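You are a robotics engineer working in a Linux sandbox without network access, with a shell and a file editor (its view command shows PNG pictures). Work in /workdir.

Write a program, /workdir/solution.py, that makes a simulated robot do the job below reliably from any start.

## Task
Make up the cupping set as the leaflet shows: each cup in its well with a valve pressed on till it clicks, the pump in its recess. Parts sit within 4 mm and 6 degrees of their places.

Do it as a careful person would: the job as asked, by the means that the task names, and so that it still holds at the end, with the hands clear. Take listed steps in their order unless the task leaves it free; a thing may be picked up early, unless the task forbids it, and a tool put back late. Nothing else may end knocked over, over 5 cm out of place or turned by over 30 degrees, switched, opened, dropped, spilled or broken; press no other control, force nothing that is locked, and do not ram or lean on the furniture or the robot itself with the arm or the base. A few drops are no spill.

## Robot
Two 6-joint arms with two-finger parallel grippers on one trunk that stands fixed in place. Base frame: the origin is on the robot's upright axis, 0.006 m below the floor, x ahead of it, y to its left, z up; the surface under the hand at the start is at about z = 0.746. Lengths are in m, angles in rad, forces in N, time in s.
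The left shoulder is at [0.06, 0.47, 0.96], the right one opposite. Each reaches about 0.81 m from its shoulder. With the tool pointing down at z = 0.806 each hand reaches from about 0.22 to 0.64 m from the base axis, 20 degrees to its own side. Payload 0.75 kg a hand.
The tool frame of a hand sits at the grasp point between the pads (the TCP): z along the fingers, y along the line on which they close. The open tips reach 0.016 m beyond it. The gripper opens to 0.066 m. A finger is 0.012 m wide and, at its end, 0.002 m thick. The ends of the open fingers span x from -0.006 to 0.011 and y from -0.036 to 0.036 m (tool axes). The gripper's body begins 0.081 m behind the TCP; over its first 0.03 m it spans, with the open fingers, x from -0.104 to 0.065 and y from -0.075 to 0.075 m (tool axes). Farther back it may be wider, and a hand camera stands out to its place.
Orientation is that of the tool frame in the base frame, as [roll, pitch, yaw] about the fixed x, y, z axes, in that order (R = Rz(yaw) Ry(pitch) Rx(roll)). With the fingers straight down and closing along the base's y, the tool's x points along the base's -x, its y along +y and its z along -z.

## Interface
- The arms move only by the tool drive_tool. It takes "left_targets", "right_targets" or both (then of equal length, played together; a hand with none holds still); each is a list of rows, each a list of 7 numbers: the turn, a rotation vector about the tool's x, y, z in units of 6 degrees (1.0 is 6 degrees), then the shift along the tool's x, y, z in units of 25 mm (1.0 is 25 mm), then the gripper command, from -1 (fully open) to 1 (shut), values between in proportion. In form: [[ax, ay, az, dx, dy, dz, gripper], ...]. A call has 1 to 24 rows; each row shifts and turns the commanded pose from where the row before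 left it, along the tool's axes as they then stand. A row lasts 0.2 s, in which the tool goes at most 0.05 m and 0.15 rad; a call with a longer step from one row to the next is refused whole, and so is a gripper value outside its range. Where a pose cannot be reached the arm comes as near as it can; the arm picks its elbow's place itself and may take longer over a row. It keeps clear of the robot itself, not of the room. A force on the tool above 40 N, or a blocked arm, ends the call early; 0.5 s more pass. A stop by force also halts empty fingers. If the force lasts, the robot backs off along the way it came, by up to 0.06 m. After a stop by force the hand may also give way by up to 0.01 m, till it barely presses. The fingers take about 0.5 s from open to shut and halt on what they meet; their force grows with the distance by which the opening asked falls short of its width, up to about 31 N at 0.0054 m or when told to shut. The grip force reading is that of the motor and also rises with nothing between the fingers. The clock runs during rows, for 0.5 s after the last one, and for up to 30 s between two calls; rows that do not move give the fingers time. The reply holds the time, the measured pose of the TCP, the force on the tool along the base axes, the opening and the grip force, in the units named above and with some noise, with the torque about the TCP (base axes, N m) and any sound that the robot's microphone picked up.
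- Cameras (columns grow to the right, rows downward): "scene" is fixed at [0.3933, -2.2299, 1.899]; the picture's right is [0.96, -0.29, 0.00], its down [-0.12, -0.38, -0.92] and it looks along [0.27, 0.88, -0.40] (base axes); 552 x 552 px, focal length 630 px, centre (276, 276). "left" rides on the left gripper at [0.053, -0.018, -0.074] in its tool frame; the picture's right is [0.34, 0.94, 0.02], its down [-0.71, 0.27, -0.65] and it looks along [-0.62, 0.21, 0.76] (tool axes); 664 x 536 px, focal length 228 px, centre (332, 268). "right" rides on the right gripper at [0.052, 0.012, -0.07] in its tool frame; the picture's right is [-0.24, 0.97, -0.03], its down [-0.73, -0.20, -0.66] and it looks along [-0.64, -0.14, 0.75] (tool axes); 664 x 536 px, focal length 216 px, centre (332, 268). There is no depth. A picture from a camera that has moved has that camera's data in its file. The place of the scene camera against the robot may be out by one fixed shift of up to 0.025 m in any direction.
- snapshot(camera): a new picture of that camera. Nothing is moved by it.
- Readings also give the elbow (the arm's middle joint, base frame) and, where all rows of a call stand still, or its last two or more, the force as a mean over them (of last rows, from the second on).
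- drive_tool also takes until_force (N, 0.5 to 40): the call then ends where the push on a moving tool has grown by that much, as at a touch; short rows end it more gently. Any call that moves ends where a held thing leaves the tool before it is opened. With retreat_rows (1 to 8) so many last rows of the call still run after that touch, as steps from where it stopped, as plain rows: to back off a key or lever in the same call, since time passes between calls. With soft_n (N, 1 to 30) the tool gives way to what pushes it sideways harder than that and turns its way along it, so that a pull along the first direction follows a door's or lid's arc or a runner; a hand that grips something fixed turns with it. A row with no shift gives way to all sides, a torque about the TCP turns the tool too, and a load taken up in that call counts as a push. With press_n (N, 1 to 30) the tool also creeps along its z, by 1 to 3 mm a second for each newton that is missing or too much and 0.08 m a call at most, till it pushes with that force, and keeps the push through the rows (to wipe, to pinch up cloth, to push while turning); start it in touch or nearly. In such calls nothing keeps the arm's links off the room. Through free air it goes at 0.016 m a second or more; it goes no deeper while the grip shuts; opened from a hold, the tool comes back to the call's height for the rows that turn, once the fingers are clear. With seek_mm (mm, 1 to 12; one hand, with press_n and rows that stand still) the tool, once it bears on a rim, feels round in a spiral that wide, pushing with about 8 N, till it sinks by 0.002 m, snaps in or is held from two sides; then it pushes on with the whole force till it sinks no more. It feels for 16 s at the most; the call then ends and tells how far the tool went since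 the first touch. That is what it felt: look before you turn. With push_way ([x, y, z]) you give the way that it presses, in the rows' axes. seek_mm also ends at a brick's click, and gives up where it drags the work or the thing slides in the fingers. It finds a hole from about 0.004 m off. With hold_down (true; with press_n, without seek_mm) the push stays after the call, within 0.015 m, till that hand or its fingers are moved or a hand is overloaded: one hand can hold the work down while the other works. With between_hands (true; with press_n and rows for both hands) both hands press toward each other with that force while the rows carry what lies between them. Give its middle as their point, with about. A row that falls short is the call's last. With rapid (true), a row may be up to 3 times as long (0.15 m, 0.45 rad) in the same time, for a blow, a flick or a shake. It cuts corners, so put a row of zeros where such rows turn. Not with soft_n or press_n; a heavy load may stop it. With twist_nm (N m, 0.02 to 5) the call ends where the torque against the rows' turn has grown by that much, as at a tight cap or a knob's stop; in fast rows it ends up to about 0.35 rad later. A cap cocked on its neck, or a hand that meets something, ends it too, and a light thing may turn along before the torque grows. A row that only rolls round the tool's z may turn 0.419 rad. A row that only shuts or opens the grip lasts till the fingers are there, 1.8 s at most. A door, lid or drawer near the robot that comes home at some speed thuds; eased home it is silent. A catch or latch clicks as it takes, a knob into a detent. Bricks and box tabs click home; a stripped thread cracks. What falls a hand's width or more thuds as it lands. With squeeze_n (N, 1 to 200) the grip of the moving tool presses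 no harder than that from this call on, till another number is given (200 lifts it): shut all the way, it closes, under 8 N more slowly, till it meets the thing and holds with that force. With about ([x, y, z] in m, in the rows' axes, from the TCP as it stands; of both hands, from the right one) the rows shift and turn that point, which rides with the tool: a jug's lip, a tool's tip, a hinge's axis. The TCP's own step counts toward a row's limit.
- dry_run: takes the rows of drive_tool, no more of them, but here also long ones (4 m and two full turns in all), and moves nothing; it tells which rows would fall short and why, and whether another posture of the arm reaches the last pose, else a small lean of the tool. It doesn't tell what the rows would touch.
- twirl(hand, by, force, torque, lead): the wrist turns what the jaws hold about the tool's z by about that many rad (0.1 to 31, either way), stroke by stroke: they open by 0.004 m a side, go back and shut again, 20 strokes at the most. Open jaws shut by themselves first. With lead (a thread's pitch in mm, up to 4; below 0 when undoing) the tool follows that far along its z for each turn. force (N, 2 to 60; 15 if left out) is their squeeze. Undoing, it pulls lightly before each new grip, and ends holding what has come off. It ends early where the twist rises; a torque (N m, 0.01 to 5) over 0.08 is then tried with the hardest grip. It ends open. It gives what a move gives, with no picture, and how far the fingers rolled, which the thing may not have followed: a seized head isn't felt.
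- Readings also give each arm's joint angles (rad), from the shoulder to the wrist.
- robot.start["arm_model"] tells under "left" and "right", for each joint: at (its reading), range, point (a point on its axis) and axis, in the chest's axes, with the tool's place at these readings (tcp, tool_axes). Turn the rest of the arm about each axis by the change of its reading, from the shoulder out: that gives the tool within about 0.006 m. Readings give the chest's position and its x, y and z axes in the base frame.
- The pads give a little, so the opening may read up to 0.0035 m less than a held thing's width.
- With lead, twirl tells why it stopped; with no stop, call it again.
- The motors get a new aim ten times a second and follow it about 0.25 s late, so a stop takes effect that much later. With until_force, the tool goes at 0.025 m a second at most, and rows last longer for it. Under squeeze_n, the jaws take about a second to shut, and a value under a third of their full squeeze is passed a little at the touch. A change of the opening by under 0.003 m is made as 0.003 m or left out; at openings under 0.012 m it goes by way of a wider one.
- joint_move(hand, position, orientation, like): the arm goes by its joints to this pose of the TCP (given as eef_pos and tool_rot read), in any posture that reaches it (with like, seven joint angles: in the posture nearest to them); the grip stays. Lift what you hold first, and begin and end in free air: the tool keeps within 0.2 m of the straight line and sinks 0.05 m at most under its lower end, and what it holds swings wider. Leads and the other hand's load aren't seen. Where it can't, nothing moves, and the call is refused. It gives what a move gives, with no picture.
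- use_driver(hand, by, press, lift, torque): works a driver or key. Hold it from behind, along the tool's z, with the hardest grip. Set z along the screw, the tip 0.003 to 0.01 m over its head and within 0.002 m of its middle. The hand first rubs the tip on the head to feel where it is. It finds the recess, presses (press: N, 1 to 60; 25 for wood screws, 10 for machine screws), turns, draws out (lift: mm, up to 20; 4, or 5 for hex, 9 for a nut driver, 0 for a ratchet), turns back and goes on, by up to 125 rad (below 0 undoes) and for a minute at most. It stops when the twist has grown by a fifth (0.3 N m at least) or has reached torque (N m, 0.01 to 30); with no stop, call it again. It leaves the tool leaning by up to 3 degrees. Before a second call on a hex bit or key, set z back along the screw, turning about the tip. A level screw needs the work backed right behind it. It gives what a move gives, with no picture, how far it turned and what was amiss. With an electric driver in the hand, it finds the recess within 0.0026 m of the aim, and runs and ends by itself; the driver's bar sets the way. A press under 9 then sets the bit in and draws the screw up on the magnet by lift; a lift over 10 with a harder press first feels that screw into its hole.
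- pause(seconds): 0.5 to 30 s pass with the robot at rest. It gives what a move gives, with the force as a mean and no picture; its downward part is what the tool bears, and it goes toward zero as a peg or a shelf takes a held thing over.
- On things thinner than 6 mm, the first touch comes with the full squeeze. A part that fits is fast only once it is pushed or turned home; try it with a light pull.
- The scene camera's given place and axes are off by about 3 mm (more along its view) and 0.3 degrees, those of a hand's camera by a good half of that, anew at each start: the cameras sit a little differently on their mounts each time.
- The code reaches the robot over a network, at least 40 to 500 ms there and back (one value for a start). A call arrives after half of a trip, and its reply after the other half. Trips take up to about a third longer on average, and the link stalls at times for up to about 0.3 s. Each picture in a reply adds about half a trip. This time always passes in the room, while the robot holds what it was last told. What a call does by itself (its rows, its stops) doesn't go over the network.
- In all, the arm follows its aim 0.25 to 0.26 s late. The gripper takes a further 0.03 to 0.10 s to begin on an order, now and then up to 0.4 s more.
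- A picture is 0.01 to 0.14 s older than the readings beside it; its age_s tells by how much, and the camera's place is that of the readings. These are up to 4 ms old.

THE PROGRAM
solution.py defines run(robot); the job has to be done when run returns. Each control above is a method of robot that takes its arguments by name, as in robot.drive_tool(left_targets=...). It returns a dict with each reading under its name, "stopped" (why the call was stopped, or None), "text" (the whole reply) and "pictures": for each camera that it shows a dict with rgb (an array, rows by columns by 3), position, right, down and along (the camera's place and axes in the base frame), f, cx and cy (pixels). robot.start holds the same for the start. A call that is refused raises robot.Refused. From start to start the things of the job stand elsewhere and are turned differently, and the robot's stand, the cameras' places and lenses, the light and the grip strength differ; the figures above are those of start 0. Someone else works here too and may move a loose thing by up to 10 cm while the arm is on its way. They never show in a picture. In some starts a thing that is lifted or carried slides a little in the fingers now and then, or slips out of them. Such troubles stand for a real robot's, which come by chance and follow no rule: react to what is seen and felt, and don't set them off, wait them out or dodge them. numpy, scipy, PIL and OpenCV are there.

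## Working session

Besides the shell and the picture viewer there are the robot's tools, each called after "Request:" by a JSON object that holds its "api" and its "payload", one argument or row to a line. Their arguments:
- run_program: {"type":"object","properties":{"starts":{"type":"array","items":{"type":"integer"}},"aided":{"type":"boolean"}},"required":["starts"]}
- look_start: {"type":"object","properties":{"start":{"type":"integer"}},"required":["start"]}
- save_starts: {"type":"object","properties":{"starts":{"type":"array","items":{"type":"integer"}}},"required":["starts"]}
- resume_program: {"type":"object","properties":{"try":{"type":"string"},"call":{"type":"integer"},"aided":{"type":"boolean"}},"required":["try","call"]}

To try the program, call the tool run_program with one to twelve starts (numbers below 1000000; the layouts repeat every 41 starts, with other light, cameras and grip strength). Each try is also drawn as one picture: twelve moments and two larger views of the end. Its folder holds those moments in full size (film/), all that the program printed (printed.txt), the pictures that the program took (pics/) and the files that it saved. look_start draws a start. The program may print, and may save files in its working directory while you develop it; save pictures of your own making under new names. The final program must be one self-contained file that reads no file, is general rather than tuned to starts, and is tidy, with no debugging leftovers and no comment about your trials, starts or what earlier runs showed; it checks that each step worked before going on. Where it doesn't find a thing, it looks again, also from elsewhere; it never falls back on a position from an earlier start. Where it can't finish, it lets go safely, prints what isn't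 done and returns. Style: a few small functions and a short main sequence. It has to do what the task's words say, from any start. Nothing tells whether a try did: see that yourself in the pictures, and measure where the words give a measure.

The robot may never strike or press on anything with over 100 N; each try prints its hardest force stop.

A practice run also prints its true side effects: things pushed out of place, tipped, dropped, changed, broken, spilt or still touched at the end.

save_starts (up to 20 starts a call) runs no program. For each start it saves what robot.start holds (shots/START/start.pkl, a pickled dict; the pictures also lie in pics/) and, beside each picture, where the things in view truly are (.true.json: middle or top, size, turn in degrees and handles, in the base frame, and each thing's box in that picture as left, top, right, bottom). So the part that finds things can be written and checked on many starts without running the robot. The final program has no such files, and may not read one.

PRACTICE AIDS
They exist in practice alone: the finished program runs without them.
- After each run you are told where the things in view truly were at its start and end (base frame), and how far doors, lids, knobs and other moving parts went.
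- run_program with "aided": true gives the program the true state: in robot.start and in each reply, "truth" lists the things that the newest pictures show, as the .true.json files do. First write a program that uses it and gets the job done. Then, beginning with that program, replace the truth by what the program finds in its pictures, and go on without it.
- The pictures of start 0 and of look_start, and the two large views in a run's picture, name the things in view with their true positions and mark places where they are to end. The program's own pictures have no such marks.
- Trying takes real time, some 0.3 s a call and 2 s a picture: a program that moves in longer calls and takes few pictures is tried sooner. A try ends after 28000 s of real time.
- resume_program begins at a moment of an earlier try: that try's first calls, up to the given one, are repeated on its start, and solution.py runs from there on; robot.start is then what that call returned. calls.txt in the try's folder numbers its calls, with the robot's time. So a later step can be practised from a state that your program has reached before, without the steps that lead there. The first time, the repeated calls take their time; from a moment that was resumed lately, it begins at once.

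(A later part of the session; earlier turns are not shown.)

```bash
cd /workdir && wc -l src/*.py && cat src/10_geometry.py src/20_arm.py
```

```text
  115 src/10_geometry.py
  247 src/20_arm.py
  270 src/30_vision.py
  218 src/40_parts.py
  161 src/50_bench.py
   99 src/60_plan.py
  142 src/70_find.py
  293 src/80_job.py
 1545 total
"""Make up the cupping set: the cups into their wells, a valve pressed onto each, the pump into its recess.

Both hand cameras first look at the holder from several sides, which locates it and calibrates the arms' joints.
The parts are found by fitting their outlines to the pictures. Each is then carried to its place, by way of a
free spot where one grip cannot do it, and is measured again in the fingers and once it has been let go.
"""
import collections
import contextlib
import itertools
import operator

import cv2
import numpy as np
from scipy import ndimage
from scipy.sparse.csgraph import dijkstra
from scipy.spatial import ConvexHull, KDTree
from scipy.spatial.transform import Rotation

UP = np.array([0., 0., 1.])
inverse = np.linalg.inv
first = operator.itemgetter(0)
chance = np.random.default_rng(0)


class Setback(Exception):
    """A step did not work out; the part has to be looked for and tried again."""


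class Stall(Setback):
    """An arm could not follow its rows."""


TROUBLES = Setback, ValueError, IndexError, cv2.error    # the last three come of fits that have nothing to go by


# ---------------------------------------------------------------- geometry

def shift(x=0., y=0., z=0.):
    offset = np.stack(np.broadcast_arrays(x, y, z), -1)
    pose = np.tile(np.eye(4), offset.shape[:-1] + (1, 1))
    pose[..., :3, 3] = offset
    return pose


def turn(axis, angle):
    i, j = {'x': (1, 2), 'y': (2, 0), 'z': (0, 1)}[axis]
    pose = np.tile(np.eye(4), np.shape(angle) + (1, 1))
    pose[..., i, i] = pose[..., j, j] = np.cos(angle)
    pose[..., j, i], pose[..., i, j] = np.sin(angle), -np.sin(angle)
    return pose


def frame(position, rotation):
    pose = shift(*position)
    pose[:3, :3] = rotation
    return pose


def nudge(six):
    """The pose for a shift and a rotation vector."""
    return frame(six[:3], cv2.Rodrigues(np.array(six[3:], float))[0])


def difference(start, end):
    """The shift and rotation vector that lead from one pose to another, in the first one's axes."""
    step = inverse(start) @ end
    return np.r_[step[:3, 3], Rotation.from_matrix(step[:3, :3]).as_rotvec()]


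def carry(pose, points):
    """Points moved by a pose, or by each of a stack of poses."""
    offset = pose[:3, 3] if pose.ndim == 2 else pose[..., None, :3, 3]
    return np.asarray(points) @ np.swapaxes(pose[..., :3, :3], -1, -2) + offset


def length(vectors):
    return np.sqrt(np.square(vectors).sum(-1))


def unit(vectors):
    return vectors / np.maximum(length(vectors), 1e-12)[..., None]


def angle_between(a, b):
    return np.arccos(np.clip((unit(a) * unit(b)).sum(-1), -1, 1))


def box_gap(points, low, high):
    beyond = np.maximum(low - points, points - high)
    return length(np.maximum(beyond, 0)) + np.minimum(beyond.max(-1), 0)


def grid(*axes):
    return np.stack(np.meshgrid(*axes, indexing='ij'), -1).reshape(-1, len(axes))


def slope(function, at):
    """A function's value and its Jacobian."""
    value = function(at)
    return value, np.array([function(at + step) - value for step in np.eye(len(at)) * 1e-6]).T / 1e-6


def robust_fit(misfit, guess, spread, noise, rounds=3):
    """Least squares that discounts outliers; each unknown is expected within its spread of zero."""
    for _ in range(rounds):
        errors, jacobian = slope(misfit, guess)
        step = np.zeros(len(guess))
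        for _ in range(4):
            weighted = jacobian.T / (noise ** 2 + (errors + jacobian @ step) ** 2)
            step = -np.linalg.solve(weighted @ jacobian + np.diag(spread ** -2.),
                                    weighted @ errors + guess / spread ** 2)
        guess = guess + step
    return guess


# ---------------------------------------------------------------- the arms

ELBOW_SET, UPPER_ARM, FOREARM, HAND = 0.0596, 0.3, 0.3, 0.1998
FULL_OPENING = 0.066
JOINTS = [0, 1, 3, 4, 5, 6]
PARKED = np.array([0, -0.3, 1.9, 0, 1.45, 0])
JITTER = np.array([1.3, 1.5, 2.2, 6, 4, 6]) / 1000      # how far each joint scatters about its aim
STIFFNESS = np.array([400, 420, 420, 100, 135, 50.])    # N m per rad
# Friction leaves a joint about this far from its command after it has turned down (first row) or up its range.
LAG = np.array([[3, 45, 13, 3, 5, 3], [-3, 5, -2, -3, -3, -3]]) / 1000


class Arm:
    """One arm, steered by its true joint angles: the readings plus the calibrated error."""

    def __init__(self, robot, side, sounds):
        model = robot.start['arm_model'][side]
        self.robot, self.side, self.reply = robot, side, robot.start
        self.base = shift(*np.round(np.add(robot.start['chest position'], model['point'][1]), 3))
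        self.sign = np.array([-1, 1, 1, -1, 1, -1] if side == 'left' else [1] * 6)
        self.low, self.high = np.array(model['range'])[JOINTS].T
        self.given_mount = inverse(self.given_pose()) @ camera_pose(robot.start['pictures'][side])
        self.error, self.mount = np.zeros(6), self.given_mount
        self.command, self.opening = self.reading(), FULL_OPENING
        self.lag, self.sounds = LAG.copy(), sounds
        self.part, self.hold = None, None    # what it holds, and that part's pose in the tool
        self.span, self.taken_at = 0., None    # the opening on that part, and the tool's pose when it was taken

    def sensed(self, name):
        return np.array(self.reply[f'{self.side}_{name}'])

    def clicked(self):
        return any('snap' in sound or 'click' in sound for sound in self.sounds)

    def bears_down(self):
        return self.sensed('force')[2] > 12

    def reading(self):
        return self.sign * self.sensed('joint angles')[JOINTS]

    def given_pose(self):
        return frame(self.sensed('eef_pos'), Rotation.from_euler('xyz', self.sensed('tool_rot')).as_matrix())

    def joints(self):
        """The true joint angles, sharpened by the tool's pose, which is read more finely."""
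        rough = self.reading()
        return self.solve(self.given_pose(), rough, rounds=1) + self.error

    def pose(self):
        return self.forward(self.joints())

    def elbow(self, q):
        return self.base @ turn('z', q[..., 0]) @ turn('y', q[..., 1]) @ shift(ELBOW_SET, 0, UPPER_ARM)

    def forward(self, q):
        return (self.elbow(q) @ turn('y', q[..., 2]) @ shift(z=FOREARM) @ turn('z', q[..., 3])
                @ turn('y', q[..., 4]) @ turn('z', q[..., 5]) @ shift(z=HAND))

    def body(self, q):
        """Points all over the hand and the part in it."""
        load = [carry(self.hold, self.part.kind.skin)] if self.part else []
        return carry(self.forward(q), np.vstack([hand_points(max(self.opening, self.sensed('opening')))] + load))

    def postures(self, poses):
        """Joint angles for many tool poses, and how awkward each is (infinite if out of reach)."""
        wrist = (inverse(self.base) @ poses @ shift(z=-HAND))[..., :3, 3]
        reach, upper = length(wrist), np.hypot(ELBOW_SET, UPPER_ARM)
        bend = np.arccos(np.clip((reach ** 2 - upper ** 2 - FOREARM ** 2) / (2 * upper * FOREARM), -1, 1))
        crook = np.arctan2(ELBOW_SET, UPPER_ARM)
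        swing = np.arctan2(wrist[..., 1], wrist[..., 0])
        lean = (np.arccos(wrist[..., 2] / reach) - crook
                - np.arctan2(FOREARM * np.sin(bend), upper + FOREARM * np.cos(bend)))
        rest = turn('y', -lean - bend - crook) @ turn('z', -swing) @ poses
        twist = np.arctan(rest[..., 1, 2] / (rest[..., 0, 2] + 1e-12))
        rest = turn('z', -twist) @ rest
        pitch, roll = np.arctan2(rest[..., 0, 2], rest[..., 2, 2]), np.arctan2(rest[..., 1, 0], rest[..., 1, 1])
        q = np.stack([swing, lean, bend + crook, twist, pitch, roll], -1)
        spare = np.minimum(q - self.error - self.low, self.high - q + self.error).min(-1)
        kink = abs(pitch - self.error[4])    # a straight wrist makes the readings untrue
        margins = np.maximum(0, np.stack([0.6 - bend, bend - 2.2, 0.15 - spare, 0.4 - kink], -1))
        cost = twist ** 2 + 0.04 * roll ** 2 + margins @ [3, 3, 3, 6]
        return q, np.where((spare > 0.02) & (lean > -0.8) & (bend > 0.2) & (bend < 2.5) & (kink > 0.2), cost, np.inf)

    def posture(self, pose):
        return self.postures(pose)[0]

    def detours(self, start, end):
        """Postures by way of which the arm may go from one to another: on the way, raised, and drawn in."""
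        share, inward, rise = grid(np.linspace(0, 1, 5), [0, 0.05, 0.1, 0.18], [0, 0.02, 0.045, 0.08, 0.13, 0.22]).T
        q = start + share[:, None] * (end - start)
        tools = self.forward(q)
        rise += np.interp(share, [0, 1], tools[[0, -1], 2, 3]) - tools[:, 2, 3]
        change = (self.posture(shift(-inward * np.cos(q[:, 0]), -inward * np.sin(q[:, 0]), rise) @ tools) - q)[:, 1:3]
        q[:, 1:3] += change
        q[:, 4] -= change.sum(1) * np.cos(q[:, 3])
        folded = [np.r_[ends[0], PARKED[1:5], ends[5]] for ends in (start, end)]
        return np.vstack([q[np.isfinite(self.postures(self.forward(q))[1])], folded])

    def solve(self, goal, q=None, hold=np.eye(4), any_spin=False, rounds=12):
        """The nearest joint angles that bring a frame held in the tool to the goal."""
        q = self.joints() if q is None else q
        weights = np.array([1, 1, 1, 0.1, 0.1, 0 if any_spin else 0.1])
        damping = np.diag([1, 1, 1, 400 if any_spin else 10, 1, 1]) * 1e-5
        for _ in range(rounds):
            error, jacobian = slope(lambda at: weights * difference(goal, self.forward(at) @ hold), q)
            step = np.linalg.solve(jacobian.T @ jacobian + damping, jacobian.T @ error)
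            q = q - step / max(1, abs(step).max() / 0.15)
        return q

    def rows(self, start, end, stride, ease=()):
        """Rows for drive_tool that lead from one joint command to another; ease splits the last of them."""
        for count in itertools.count(1 + int(abs(end - start).max() / 0.15)):
            shares = np.r_[np.arange(count), count - np.array(ease), count] / count
            poses = self.forward(start + shares[:, None] * (end - start))
            steps = np.array([difference(a, b) for a, b in zip(poses, poses[1:])])
            if length(steps[:, :3]).max() < stride and length(steps[:, 3:]).max() < 0.14:
                return np.c_[steps[:, 3:] / np.radians(6), steps[:, :3] / 0.025].tolist()

    def call(self, control, **arguments):
        try:
            self.reply = control(**arguments)
        except self.robot.Refused as refusal:
            raise Setback(str(refusal)) from None
        self.sounds.append(self.reply.get('heard') or '')
        stopped, stalled = self.reply['stopped'] or '', 'out of reach' in self.reply['text']
        if 'left the tool' in stopped:
            self.open_to(self.opening)    # gives the fingers time to close
        self.check_hold()
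        if stopped or stalled:
            self.command = self.reading()
            raise Setback(stopped) if stopped else Stall(f'the {self.side} arm stalled')

    def check_hold(self):
        """If the part is gone from the fingers, note where it fell."""
        if self.part and self.sensed('opening') < 0.5 * self.span:
            lost, self.part, self.command = self.part, None, self.reading()
            lost.last_seen[:2] = self.pose()[:2, 3]
            self.open_to(self.span)
            raise Setback(f'the {lost.kind.name} slipped out of the fingers')

    def drive(self, rows, **options):
        grip = float(np.clip(1 - 2 * self.opening / FULL_OPENING, -1, 1))
        for at in range(0, len(rows), 24):
            targets = [row + [grip] for row in rows[at:at + 24]]
            self.call(self.robot.drive_tool, **{f'{self.side}_targets': targets}, **options)

    def move(self, goal, stride=0.035, free=True):
        """Go to joint angles, each joint commanded beyond its aim by what its friction holds it back.

        A move through free air also teaches how much that is.
        """
        here = self.joints()
        moving, rising = abs(goal - here) > 0.5 * JITTER, (goal > here).astype(int)
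        lead = -self.error - self.lag[rising, range(6)]
        taut, end = (np.clip(np.where(moving, q + lead, self.command), self.low + 0.003, self.high - 0.003)
                     for q in (here, goal))
        self.drive(self.rows(self.command, taut, 0.045) + self.rows(taut, end, stride, (0.45, 0.15)) + [[0] * 6])
        self.command, surprise = end, free * moving * (self.joints() - goal)
        if abs(goal[4]) < 0.5:
            surprise[[3, 5]] = (surprise[3] + surprise[5]) / 2
        if abs(surprise).max() > 0.08:
            raise Setback(f'the {self.side} arm fell short of its aim')
        if not self.bears_down():
            self.lag[rising, range(6)] += 0.9 * surprise - 0.65 * np.clip(surprise, -1.5 * JITTER, 1.5 * JITTER)
            self.lag = np.clip(self.lag, LAG - 0.03, LAG + 0.03)

    def place(self, goal, hold=np.eye(4), any_spin=False, tries=2, stride=0.01, free=True):
        """Bring a frame held in the tool to the goal, correcting by the readings; gives what it is still off."""
        for _ in range(tries):
            self.move(self.solve(goal, hold=hold, any_spin=any_spin), stride=stride, free=free)
            off = (self.pose() @ hold - goal)[:3, 3]
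            if length(off * [1, 1, 0.5]) < 0.0012 or self.bears_down():
                break
        return off

    def lift(self, height):
        self.move(self.solve(raised(self.pose(), height)), stride=0.015)

    def push(self, force):
        """Add to the push of the tool (N, base axes) by loading each joint with its share."""
        _, jacobian = slope(lambda q: carry(self.forward(q), FINGERTIP - 0.005 * UP), self.joints())
        start, self.command = self.command, self.command + jacobian.T @ force / STIFFNESS
        self.drive(self.rows(start, self.command, 0.01))

    def open_to(self, opening, **options):
        self.opening = opening
        self.drive([[0] * 6] * 3, **options)

    def jump(self, q):
        """Go to joint readings by an absolute move, after which the commanded pose is known."""
        pose = self.forward(q)
        self.call(self.robot.joint_move, hand=self.side, position=pose[:3, 3].tolist(),
                  orientation=Rotation.from_matrix(pose[:3, :3]).as_euler('xyz').tolist(),
                  like=np.insert(self.sign * q, 2, 0).tolist())
        self.command = q

    def look(self):
        reply = self.robot.snapshot(camera=self.side)
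        self.sounds.append(reply.get('heard') or '')
        return View(self, reply['pictures'][self.side])


# A finger's cross-sections in the tool frame: z, least and greatest x, inner and outer y beyond half the opening.
FINGER = np.array([[15.5, -1, 8.5, 0, 2], [7, -4, 11, 0.5, 4], [-40, -21, 25, 4, 16], [-52, -26, 32, 5, 21],
                   [-66, -26, 32, 5, 25]]) / 1000
FINGERTIP = np.array([0.0037, 0, 0.0155])


def finger_points(opening, heights):
    """The corners of both fingers at these heights, as [finger, height, corner]."""
    least, most, inner, outer = (np.interp(heights, FINGER[::-1, 0], column) for column in FINGER[::-1, 1:].T)
    return np.array([[[x, side * (opening / 2 + y), heights] for x in (least, most) for y in (inner, outer)]
                     for side in (-1, 1)]).transpose(0, 3, 1, 2)


def box_points(low, high, step=0.018):
    points = grid(*(np.linspace(a, b, int((b - a) / step) + 2) for a, b in zip(low, high)))
    return points[((points == low) | (points == high)).any(1)]


HAND_BODY = np.vstack([box_points((-0.033, -0.075, -0.11), (0.033, 0.075, -0.075)),       # rail
                       box_points((-0.045, -0.04, -0.2), (0.045, 0.04, -0.12), 0.04),     # motor
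                       box_points((-0.105, -0.026, -0.13), (-0.045, 0.026, -0.081)),      # bracket
                       box_points((0.04, -0.033, -0.11), (0.068, 0.033, -0.068))])        # camera


def hand_points(opening):
    heights = np.array([15.5, 10, 4, -4, -14, -26, -40, -52, -66]) / 1000
    corners = finger_points(opening, heights)
    return np.vstack([corners.reshape(-1, 3), corners[:, :, 1::2].mean(2).reshape(-1, 3), HAND_BODY])


TRUNK = np.array([[[-1, -1, 0], [0.172, 0.61, 0.866]],        # the left half of the slab that bears the arms
                  [[-1, 0.36, 0], [0.172, 0.58, 0.895]],      # the left arm's foot
                  [[-1, 0.405, 0], [0.125, 0.535, 1.02]]])    # the left shoulder


def trunk_gaps(points):
    return np.min([box_gap(np.where([0, 1, 0], abs(points), points), *box) for box in TRUNK], 0)


def raised(tool, height, leeway=0.05):
    """A tool pose raised by some height and, within some leeway, taken as far from the trunk as the open hand needs."""
    tool = shift(z=height) @ tool
    return shift(np.clip(0.016 - trunk_gaps(carry(tool, hand_points(FULL_OPENING))).min(), 0, leeway)) @ tool
```

```bash
cd /workdir && cat src/30_vision.py src/40_parts.py
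```

```text
# ---------------------------------------------------------------- pictures

# What each kind of surface is richer in than the things around it.
TINTS = {
    'light': lambda r, g, b: g,
    'dark': lambda r, g, b: -g,
    'wood': lambda r, g, b: 2 * r - 3 * g,
    'clear': lambda r, g, b: 400 * (b + 10) / (np.maximum(r, g) + 10),
    'red': lambda r, g, b: r - g,
    'yellow': lambda r, g, b: g - b,
    'teal': lambda r, g, b: b - r,
}


def camera_pose(picture):
    axes = Rotation.from_matrix(np.c_[picture['right'], picture['down'], picture['along']])
    return frame(picture['position'], axes.as_matrix())


class View:
    """A hand camera's picture with the camera's pose."""

    def __init__(self, arm, picture):
        self.arm, self.reading, self.given = arm, arm.reading(), camera_pose(picture)
        self.focal, self.centre = picture['f'], np.array([picture['cx'], picture['cy']]) - 0.5
        self.image = cv2.GaussianBlur(np.asarray(picture['rgb'], np.float32), (0, 0), 0.7)
        self.pose = self.calibrated(arm.error, arm.mount)
        self.open, self.lowest = np.zeros(self.image.shape[:2], np.float32), 0
        self.open[3:-len(self.open) // 6, 3:-3] = 1
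        self.hide_fingers(arm, arm.mount)

    def calibrated(self, error, mount):
        true, read = self.arm.forward(np.array([self.reading + error, self.reading]))
        return true @ inverse(read) @ self.given @ inverse(self.arm.given_mount) @ mount

    def hide_fingers(self, arm, seen_from):
        """Take an arm's fingers out of the open part of the picture, given the camera's pose in that tool's frame."""
        hand = np.zeros(self.open.shape, np.uint8)
        for finger in finger_points(float(arm.sensed('opening')), FINGER[:, 0]):
            for ends in zip(finger, finger[1:]):
                cv2.fillConvexPoly(hand, cv2.convexHull(self.project(np.vstack(ends), seen_from).astype(np.int32)), 1)
        black = cv2.dilate(hand, np.ones((25, 25))) & (self.image.max(2) < 55) & (np.ptp(self.image, axis=2) < 25)
        self.open[cv2.dilate(black, np.ones((5, 5))) | cv2.erode(hand, np.ones((15, 15))) > 0] = 0

    def project(self, points, pose=None):
        pose = self.pose if pose is None else pose
        seen = (points - pose[:3, 3]) @ pose[:3, :3]
        return seen[..., :2] / np.maximum(seen[..., 2:], 0.003) * self.focal + self.centre

    def scale(self, point):
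        """Pixels per metre at a point."""
        return self.focal / length(point - self.pose[:3, 3])

    def sample(self, pixels, layer=None):
        layer = self.image if layer is None else layer
        places = pixels.astype(np.float32).reshape(len(pixels), -1, 2)
        return cv2.remap(layer, places, None, cv2.INTER_LINEAR).reshape(pixels.shape[:-1] + layer.shape[2:])

    def shows(self, pixels):
        return self.sample(pixels, self.open) > 0.99

    def tint(self, pixels, name):
        return TINTS[name](*np.moveaxis(self.sample(pixels), -1, 0))

    def hue(self, pixels):
        """The colours of some pixels, whatever their lightness."""
        levels = np.log(self.sample(pixels) + 5)
        return levels - levels.mean(-1, keepdims=True)

    def falls(self, pixels, name):
        """How much a tint falls over two steps along rows of pixels. White may be lighter or darker than its setting."""
        if name == 'white':
            colours = self.sample(pixels)
            return length(colours[:, :-2] - colours[:, 2:])
        tints = self.tint(pixels, name)
        return tints[:, :-2] - tints[:, 2:]

    def edges(self, outline, reach):
        """Look across each point of an outline for the place where its tint falls away.

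        Gives the points whose edge was found, its pixels, their outward normals, and how many were in sight.
        """
        found, in_sight = [np.zeros((0, 7))], 0
        steps = np.arange(-reach - 1, reach + 1.01, 0.5)
        for points, normals, name in outline:
            if not len(points):
                continue
            pixels = self.project(points)
            fall = self.falls(pixels[:, None] + steps[:, None] * normals[:, None], name)
            peaks = fall[:, 1:-1] * (fall[:, 1:-1] >= fall[:, 2:]) * (fall[:, 1:-1] > fall[:, :-2])
            best, each = (peaks * np.exp(-0.5 * (steps[2:-2] / reach) ** 2)).argmax(1), range(len(points))
            before, peak, after = (fall[each, best + k] for k in range(3))
            across = steps[best + 2] + np.clip((before - after) / np.minimum(before - 2 * peak + after, -1e-6), -1, 1) / 4
            edge = pixels + across[:, None] * normals
            visible = self.shows(pixels) & self.shows(edge)
            found.append(np.c_[points, edge, normals][visible & (peaks[each, best] > 4)])
            in_sight += visible.sum()
        return *np.split(np.vstack(found), [3, 5], axis=1), in_sight

    def misfit(self, edges, moved=np.eye(4), pose=None):
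        points, pixels, normals, _ = edges
        return ((self.project(carry(moved, points), pose) - pixels) * normals).sum(1)

    def contrasts(self, outline):
        """For each point of an outline in sight, from -1 to 1, how plainly its tint falls away just there."""
        edges, values = self.edges(outline, 3), [np.zeros(0)]
        offset = np.linalg.solve(edges[2].T @ edges[2] + 8 * np.eye(2), -edges[2].T @ self.misfit(edges))
        for points, normals, name in outline:
            if len(points):
                steps = np.arange(-4, 5)[:, None] * max(1, 0.0008 * self.scale(points[0]))
                pixels = (self.project(points) + offset)[:, None] + steps * normals[:, None]
                falls = self.falls(pixels, name)
                plain = np.tanh(falls[:, 3] / 10) * np.minimum(1, 1.2 * abs(falls[:, 3]) / (abs(falls).max(1) + 1e-6))
                values.append(plain[self.shows(pixels[:, 3:6]).all(1)])
        return np.concatenate(values)

    def agreement(self, outline, within=1.0):
        """How many points of an outline lie on an edge, and how many are in sight."""
        edges = self.edges(outline, 3)
        return np.array([(abs(self.misfit(edges)) < within).sum(), edges[3]])


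# ---------------------------------------------------------------- the holder

# The holder's frame lies in the middle of its top, x along the wells from the broadest, y away from the recess.
HOLDER = np.array([0.158, 0.085, 0.022])
WELLS = np.array([[-115, 40, 29], [-45.5, 40, 26], [18, 40, 23], [75.5, 40, 20], [127, 40, 17]]) / 1000
RECESS = np.array([[-94, -60], [72, -60], [72, -74], [96, -74], [96, -14], [72, -14], [72, -28], [-94, -28]]) / 1000
DEPTH = 0.013


def along_polygon(corners, step=0.005):
    """Points along a counter-clockwise polygon in the plane z = 0, and their outward normals."""
    points, normals = [], []
    for a, b in zip(corners, np.roll(corners, -1, 0)):
        count = max(1, int(length(b - a) / step))
        points += [[*(a + (b - a) * (k + 0.5) / count), 0] for k in range(count)]
        normals += [np.cross([*unit(b - a), 0], UP)] * count
    return np.array(points), np.array(normals)


def circle(count):
    angles = np.arange(count) * 2 * np.pi / count
    return np.c_[np.cos(angles), np.sin(angles)]


BORDER = along_polygon(HOLDER[:2] * [[-1, -1], [1, -1], [1, 1], [-1, 1]])
RIMS = [np.vstack(both) for both in zip(along_polygon(RECESS),
                                        *(along_polygon(well[:2] + 1.009 * well[2] * circle(32)) for well in WELLS))]


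def inside_hollows(points):
    """How far points of the holder's frame lie inside a well or the recess, seen from above."""
    flat = points[..., None, :2]
    slots = np.minimum(flat - RECESS[[0, 2]], [[RECESS[4, 0], RECESS[6, 1]], RECESS[4]] - flat).min(-1)
    return np.maximum((WELLS[:, 2] - length(flat - WELLS[:, :2])).max(-1), slots.max(-1))


def holder_outline(view, holder):
    """The holder's edges that show from a view, as (points, outward normals in the picture, tint)."""
    eye = carry(inverse(holder), view.pose[:3, 3])
    (border, outward), (rim, wall) = BORDER, RIMS
    facing = ((eye - border) * outward).sum(1) > 0
    floor = rim - DEPTH * UP
    behind_rim = inside_hollows(rim + (rim - eye) * DEPTH / eye[2])
    floor_shows = (inside_hollows(floor + (eye - floor) * DEPTH / (eye[2] + DEPTH)) > 0.002) & (behind_rim < -0.002)
    outline = []
    for points, normals, chosen, name in ((border, outward, ~facing, 'wood'), (border, outward, facing, 'light'),
                                          (rim, wall, behind_rim > 0.002, 'light'),
                                          (rim, wall, behind_rim < -0.002, 'dark'),
                                          (floor, wall, floor_shows, 'light')):
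        points, normals = carry(holder, points[chosen]), normals[chosen] @ holder[:3, :3].T
        along = unit(view.project(points + 1e-4 * np.cross(UP, normals)) - view.project(points))
        outline.append((points, along[:, ::-1] * [-1, 1], name))
    return outline


def align(view, holder, reaches, spread):
    """Correct a view's pose by the holder's edges; gives the share of them that then fit."""
    start, change = view.pose, np.zeros(6)
    for reach in reaches:
        edges = view.edges(holder_outline(view, holder), reach)
        change = robust_fit(lambda six: view.misfit(edges, pose=start @ nudge(six)), change,
                            np.repeat(spread, 3), reach / 5, rounds=2)
        view.pose = start @ nudge(change)
    fitting, in_sight = view.agreement(holder_outline(view, holder))
    return (length(change[:3]) < 0.12 and length(change[3:]) < 0.25) * fitting / max(in_sight, 150)


def shows_hollows(view, holder):
    """Whether the floors of the wells and the recess are plainly lighter than the top around them."""
    eye = carry(inverse(holder), view.pose[:3, 3])
    top = grid(np.arange(-0.15, 0.15, 0.004), np.arange(-0.08, 0.08, 0.004), [0])
    pixels = view.project(carry(holder, top))
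    light, shown = view.tint(pixels, 'light'), view.shows(pixels)
    floors = light[shown & (np.minimum(inside_hollows(top), inside_hollows(top + (top - eye) * DEPTH / eye[2])) > 0.002)]
    wood = light[shown & (inside_hollows(top) < -0.003)]
    return min(len(floors), len(wood)) > 150 and np.percentile(floors, 50) > 1.15 * np.percentile(wood, 80)


def holder_guesses(view, height):
    """Likely (camera pose, holder pose) pairs for a view whose camera may lean some degrees from its given pose."""
    cell, start, guesses = 0.005, view.pose, []
    xs, ys, local = np.arange(0.05, 0.95, cell), np.arange(-0.75, 0.75, cell), np.arange(-38, 39) * cell
    stencils = {}
    for yaw in np.radians(np.arange(-180, 180, 6)):
        points = carry(turn('z', -yaw), grid(local, local, [0])).reshape(len(local), len(local), 3)
        beyond = (abs(points[..., :2]) - HOLDER[:2]).max(-1)
        hollow, rim = inside_hollows(points) > 0, (beyond > 0) & (beyond < 0.02)
        top = (beyond <= 0) & ~hollow
        stencils[yaw] = (1.3 * hollow / hollow.sum() + 0.7 * rim / rim.sum() - 2 * top / top.sum()).astype(np.float32)
    for lean in grid([-0.09, 0, 0.09], [-0.09, 0, 0.09], [0]):
        pose = frame(start[:3, 3], nudge([0, 0, 0, *lean])[:3, :3] @ start[:3, :3])
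        pixels = view.project(grid(xs, ys, [height]).reshape(len(xs), len(ys), 3), pose)
        light, shown = np.log(view.tint(pixels, 'light') + 30), view.shows(pixels)
        light = np.tanh(4 * (light - np.median(light[shown]) + 0.15)) * shown
        for yaw, stencil in stencils.items():
            _, score, _, (j, i) = cv2.minMaxLoc(cv2.matchTemplate(light, stencil, cv2.TM_CCORR))
            guesses.append((score, pose, shift(xs[i + 38], ys[j + 38], height) @ turn('z', yaw)))
    return [guess[1:] for guess in sorted(guesses, key=lambda guess: -guess[0])[:6]]


def sight_holder(view, expected=None):
    """The camera's pose in the holder's frame, or None if the picture does not show the holder."""
    start, best, result = view.pose, 0.55, None
    for search in (False, True):
        if search:
            guesses = holder_guesses(view, 0.765 if expected is None else expected[2, 3])
        else:
            guesses = [] if expected is None else [(start, expected)]
        for view.pose, holder in guesses:
            share = align(view, holder, (14, 10, 7, 5, 3, 2, 2), (0.05, 0.2)) * shows_hollows(view, holder)
            if share > best:
                best, result = share, inverse(holder) @ view.pose
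            if share > 0.8:
                break
        view.pose = start
        if best > 0.7:
            break
    return result


def calibrate(arms, sightings):
    """Fit the joints' errors, the cameras' mounts and the holder's pose to (view, camera in holder) pairs.

    Gives the holder's pose and which of the sightings agree with it.
    """
    view, seen_from = sightings[0]
    rough = view.pose @ inverse(seen_from)
    rough = shift(*rough[:3, 3]) @ turn('z', np.arctan2(rough[1, 0], rough[0, 0]))

    def unpack(values):
        fixes = {arm: (row[:6], nudge(row[6:]) @ arm.given_mount) for arm, row in zip(arms, values[4:].reshape(2, 12))}
        return rough @ shift(*values[:3]) @ turn('z', values[3]), fixes

    def misfit(values):
        holder, fixes = unpack(values)
        return np.concatenate([difference(holder, view.calibrated(*fixes[view.arm]) @ inverse(seen_from))
                               / np.repeat([0.0015, 0.006], 3) / length(seen_from[:3, 3])
                               for view, seen_from in sightings])

    spread = np.r_[0.2, 0.2, 0.2, 0.5, np.tile([0.03, 0.005, 0.006, 0.08, 0.02, 0.06] + [0.0015] * 3 + [0.003] * 3, 2)]
    values = robust_fit(lambda at: misfit(at) / 30, np.zeros(28), spread * 30, 1)
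    values = robust_fit(lambda at: misfit(at) / 3, values, spread * 3, 1, rounds=2)
    holder, fixes = unpack(values)
    for arm in arms:
        arm.error, arm.mount = fixes[arm]
    return holder, abs(misfit(values)).reshape(-1, 6).max(1) < 8


# ---------------------------------------------------------------- the parts

CELL = 0.002
MAP = grid(np.arange(400) * CELL + 0.1, np.arange(900) * CELL - 0.9, [0]).reshape(400, 900, 3)


class Piece:
    """A convex piece of a part: a profile of (radius, height) in mm, swept around the part's z axis."""

    def __init__(self, tint, profile, samples, section=circle(32)):
        profile = np.array(profile) / 1000
        self.tint, self.samples, self.ends = tint, samples, profile[[0, -1], 1]
        self.points = np.vstack([np.c_[radius * section, np.full(len(section), z)] for radius, z in profile])
        self.faces = ConvexHull(np.vstack([profile, profile * [-1, 1]])).equations

    def gaps(self, points):
        radial = np.stack([length(points[..., :2]), points[..., 2]], -1)
        return (radial @ self.faces[:, :2].T + self.faces[:, 2]).max(-1)

    def silhouette(self, view, pose):
        """Points spread along its outline, their outward normals in the picture, and the outline's corners."""
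        points = carry(pose, self.points)
        pixels = view.project(points).astype(np.float32)
        hull = cv2.convexHull(pixels, returnPoints=False)[:, 0]
        hull = np.r_[hull, hull[0]]
        sides = np.diff(pixels[hull], axis=0)
        run_up = np.r_[0, np.cumsum(length(sides))]
        at = (np.arange(self.samples) + 0.5) / self.samples * run_up[-1]
        spread = np.array([np.interp(at, run_up, column) for column in points[hull].T]).T
        return spread, unit(sides[np.searchsorted(run_up, at) - 1, ::-1]) * [1, -1], pixels[hull]


class Kind:
    """A kind of part: its pieces, the tool poses that grip it, and the turns about its axis that leave it alike."""

    def __init__(self, name, pieces, radius, heights, bite, squeeze, rolls=(0,), symmetry=36):
        self.name, self.pieces, self.squeeze = name, pieces, squeeze
        self.skin = np.vstack([piece.points[::4] for piece in pieces])
        self.radius, self.middle, self.height = radius / 1000, pieces[0].ends.mean(), self.skin[:, 2].max()
        self.pinch = FINGERTIP - bite / 1000 * UP
        self.spins = turn('z', np.arange(symmetry) * 2 * np.pi / symmetry)
        lean, roll, height = grid(np.radians(np.arange(-161, 162, 7)), np.radians(rolls), heights).T
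        self.grips = turn('z', roll) @ shift(z=height / 1000) @ turn('y', np.pi - lean) @ shift(*-self.pinch)
        self.widths = np.full(len(lean), 2 * self.radius)
        in_the_way = self.gaps(carry(self.grips, HAND_BODY)).min(1) < 0.004
        self.drawbacks = np.where(in_the_way, np.inf, abs(height - np.mean(heights)) / 30)
        self.seating_drawbacks = np.cos(lean) ** 2 if symmetry == 2 else 0.5 * (lean - 0.4) ** 2

    def add_grip(self, height, attitude, bite, width, drawback=1.5):
        """Add a makeshift grip (sizes in mm), only good for moving a part to where its sides can be got at."""
        self.grips = np.r_[self.grips, [shift(z=height / 1000) @ attitude @ shift(*bite / 1000 * UP - FINGERTIP)]]
        self.widths, self.drawbacks = np.r_[self.widths, width / 1000], np.r_[self.drawbacks, drawback]
        self.seating_drawbacks = np.r_[self.seating_drawbacks, np.inf]

    def gaps(self, points):
        return np.min([piece.gaps(points) for piece in self.pieces], 0)

    def outline(self, view, pose):
        """The pieces' outlines, without the stretches that other pieces hide."""
        eye = carry(inverse(pose), view.pose[:3, 3])[2]
        shapes = [(piece, abs(np.clip(eye, *piece.ends) - eye), *piece.silhouette(view, pose)) for piece in self.pieces]
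        outline = []
        for piece, behind, points, normals, _ in shapes:
            pixels, shown = view.project(points).tolist(), points[:, 2] > view.lowest
            for other, other_behind, _, _, corners in shapes:
                if other is not piece and (other_behind < behind or other.tint == piece.tint):
                    shown &= [cv2.pointPolygonTest(corners, pixel, True) < -0.5 for pixel in pixels]
            outline.append((points[shown], normals[shown], piece.tint))
        return outline


def cup_kind(name, rim):
    wall, arc = rim - 2, np.linspace(0, np.pi / 2, 6)
    dome = np.c_[8 + (wall - 8) * np.cos(arc), 37 + 16 * np.sin(arc)]
    pieces = [Piece('clear', [(wall, 0), *dome], 60), Piece('clear', [(rim, 0.3), (rim, 3)], 40),
              Piece('white', [(8, 51.5), (8, 54.6)], 16), Piece('white', [(4.5, 54.6), (4.5, 63), (3.9, 63.8)], 24)]
    cup = Kind(f'{name} cup', pieces, rim, heights=[30], bite=10, squeeze=14)
    for lean in np.radians(np.arange(-45, 46, 15)):
        cup.add_grip(60.5, turn('y', np.pi - lean), 3, 9)    # by its stem
    return cup


def valve_kind():
    pieces = [Piece('red', [(8.4, 0.3), (8.4, 14.4), (6.6, 17)], 40),
              Piece('yellow', [(3.5, 20.2), (3.5, 22.2), (2.8, 22.8)], 24)]
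    valve = Kind('valve', pieces, 8.5, heights=[10], bite=5, squeeze=31)
    for side, skew in itertools.product((-90, 90), (-18, 0, 18)):
        valve.add_grip(11.3, turn('x', np.radians(side + skew)), 1 if skew else 5, 23)    # by both ends
    for heading, lean in np.radians(grid([-150, -120, -60, -30, 30, 60, 120, 150], [-20, 20])):
        valve.add_grip(9, turn('x', np.pi / 2) @ turn('z', heading) @ turn('y', lean), 5, 23, 2)    # by two corners
    for lean in np.radians(np.r_[-150:-29:15, 30:151:15]):
        valve.add_grip(9, turn('y', np.pi - lean), 1.5, 17)    # with the very tips
    return valve


def pump_kind():
    bar = np.sign(circle(32)) * abs(circle(32)) ** 0.2 * [0.49, 1]
    pieces = [Piece('teal', [(14.8, z) for z in range(30, 151, 20)], 70), Piece('dark', [(11, 1), (11, 30)], 24),
              Piece('white', [(27.8, 169.3), (27.8, 186.8)], 40, bar)]
    return Kind('pump', pieces, 15, heights=[80, 100, 120], bite=5, squeeze=25, rolls=(-20, -10, 0, 10, 20), symmetry=2)


CUPS = [cup_kind(*sized) for sized in (('broad', 28), ('large', 25), ('medium', 22), ('small', 19), ('slim', 16))]
VALVE, PUMP = valve_kind(), pump_kind()


def fit(kind, pose, views, slack, spread=(0.03, 0.01, 0.3, 0.3)):
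    """Refine a part's pose by the edges within some slack of its outlines.

    The spread tells how far the pose may be off sideways, in height, in tilt and in spin.
    """
    pivot, change = pose @ shift(z=kind.middle), np.zeros(6)
    scales = np.array([view.scale(pivot[:3, 3]) for view in views])

    def moved(six):
        return shift(*six[:3]) @ pivot @ nudge(six * [0, 0, 0, 1, 1, 1]) @ inverse(pivot)

    for share in (1, 0.6, 0.3, 0.1, 0):
        reaches = np.round(1.5 + (0.0006 + share * slack) * scales)
        found = [(view, view.edges(kind.outline(view, moved(change) @ pose), reach))
                 for view, reach in zip(views, reaches)]
        back = inverse(moved(change))

        def misfit(six):
            step = moved(six) @ back
            return np.concatenate([view.misfit(edges, step) for view, edges in found])

        change = robust_fit(misfit, change, np.repeat(spread, [2, 1, 2, 1]) / 3, reaches.mean() / 3, 1)
    return moved(change) @ pose


def match(kind, pose, views):
    """How well the views show a part at a pose: about 0 for not at all, up to 1."""
    contrasts = np.concatenate([view.contrasts(kind.outline(view, pose)) for view in views])
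    return contrasts.sum() / max(len(contrasts), 25 * len(views))


def best_fit(kind, guesses, views, slack, *spread):
    """The (match, pose) of the best fit from some guesses. With much slack, the pump is also slid along its length."""
    options = []
    for guess, slide in itertools.product(guesses, np.arange(-3, 4) * 0.012 if kind is PUMP and slack > 0.005 else [0]):
        pose = fit(kind, guess @ shift(z=slide), views, slack, *spread)
        options.append((match(kind, pose, views) - abs(slide), pose))
    return max(options, key=first)


def likely_spots(kind, views, level):
    """The places where two or more views agree on a kind's tint, the plainest first."""
    points = MAP + (level + (0.032 if kind in CUPS else kind.radius - 0.003)) * UP
    size, total, count = np.sqrt(kind.radius * kind.middle) / CELL, 0, 0
    for view in views:
        pixels = view.project(points)
        shown = view.shows(pixels) & (unit(view.pose[:3, 3] - points)[..., 2] > 0.4)
        tint = view.tint(pixels, kind.pieces[0].tint)
        rich = shown * np.tanh(np.maximum(tint - np.percentile(tint[shown], 70), 0) / (40 if kind in CUPS else 150))
        total += shown * (cv2.GaussianBlur(rich, (0, 0), 0.5 * size) - cv2.GaussianBlur(rich, (0, 0), 2 * size))
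        count += shown
    strength = cv2.GaussianBlur(total / (count + 1) * (count > 1), (0, 0), 0.3 * size)
    peaks = (strength == ndimage.maximum_filter(strength, int(1.5 * size))) & (strength > 0.04)
    return points[peaks][np.argsort(-strength[peaks])]


def resting_poses(kind, spot, count):
    """Ways for a part to rest on a spot: standing, if it can, and lying in so many directions."""
    lying = (shift(*spot + kind.radius * UP) @ turn('z', np.linspace(0, 2 * np.pi, count, endpoint=False))
             @ turn('y', np.pi / 2) @ shift(z=-kind.middle))
    return list(lying) if kind is PUMP else [shift(*spot), *lying]


def identify(kinds, spot, views):
    """For each of some kinds, the (match, pose, kind) that best explains what rests on a spot."""
    def trial(kind, guesses, slack):
        return *best_fit(kind, guesses, views, slack), kind

    views = [view for view in views if view.shows(view.project(spot[None] + 0.01 * UP))]
    views = sorted(views, key=lambda view: length(view.pose[:3, 3] - spot))[:3]
    if len(views) < 2:
        return []
    found = [trial(kind, [shift(*spot)], 0.01) for kind in kinds if kind in CUPS]
    if found and max(found, key=first)[0] > 0.65:
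        return found
    found += [trial(kind, resting_poses(kind, spot, 24 if kind is PUMP else 10), min(0.003 + 0.12 * kind.height, 0.018))
              for kind in kinds[::2]]
    return [trial(kind, [max(found, key=first)[1]], 0.005) for kind in kinds]


class Seat:
    """Where a part belongs, in the holder's frame, and how deep it slides in to get there."""

    def __init__(self, kind, pose, depth, under=None):
        self.kind, self.pose, self.depth, self.under = kind, pose, depth, under
        self.name = f'the valve on the {under.kind.name}' if under else f'the {kind.name}'


COLLAR = 0.0546
CUP_SEATS = [Seat(cup, shift(*well[:2], -DEPTH), DEPTH) for cup, well in zip(CUPS, WELLS)]
VALVE_SEATS = [Seat(VALVE, seat.pose @ shift(z=COLLAR), 0.0095, seat) for seat in CUP_SEATS]
PUMP_SEAT = Seat(PUMP, shift(-0.0932, -0.044, 0.002) @ turn('y', np.pi / 2), 0.008)
SEATS = CUP_SEATS + VALVE_SEATS + [PUMP_SEAT]


class Part:
    """A part with its pose (None while it is in a hand or not found) and, once it is in place, its seat."""

    def __init__(self, kind):
        self.kind, self.pose, self.seat, self.last_seen = kind, None, None, None
        self.failures, self.moves = 0, 0

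    def middle(self):
        return carry(self.pose, self.kind.middle * UP)

    def gaps(self, points):
        gaps = length(points - self.middle()) - 0.7 * self.kind.height
        near = gaps < 0.03
        gaps[near] = self.kind.gaps(carry(inverse(self.pose), points[near]))
        return gaps
```

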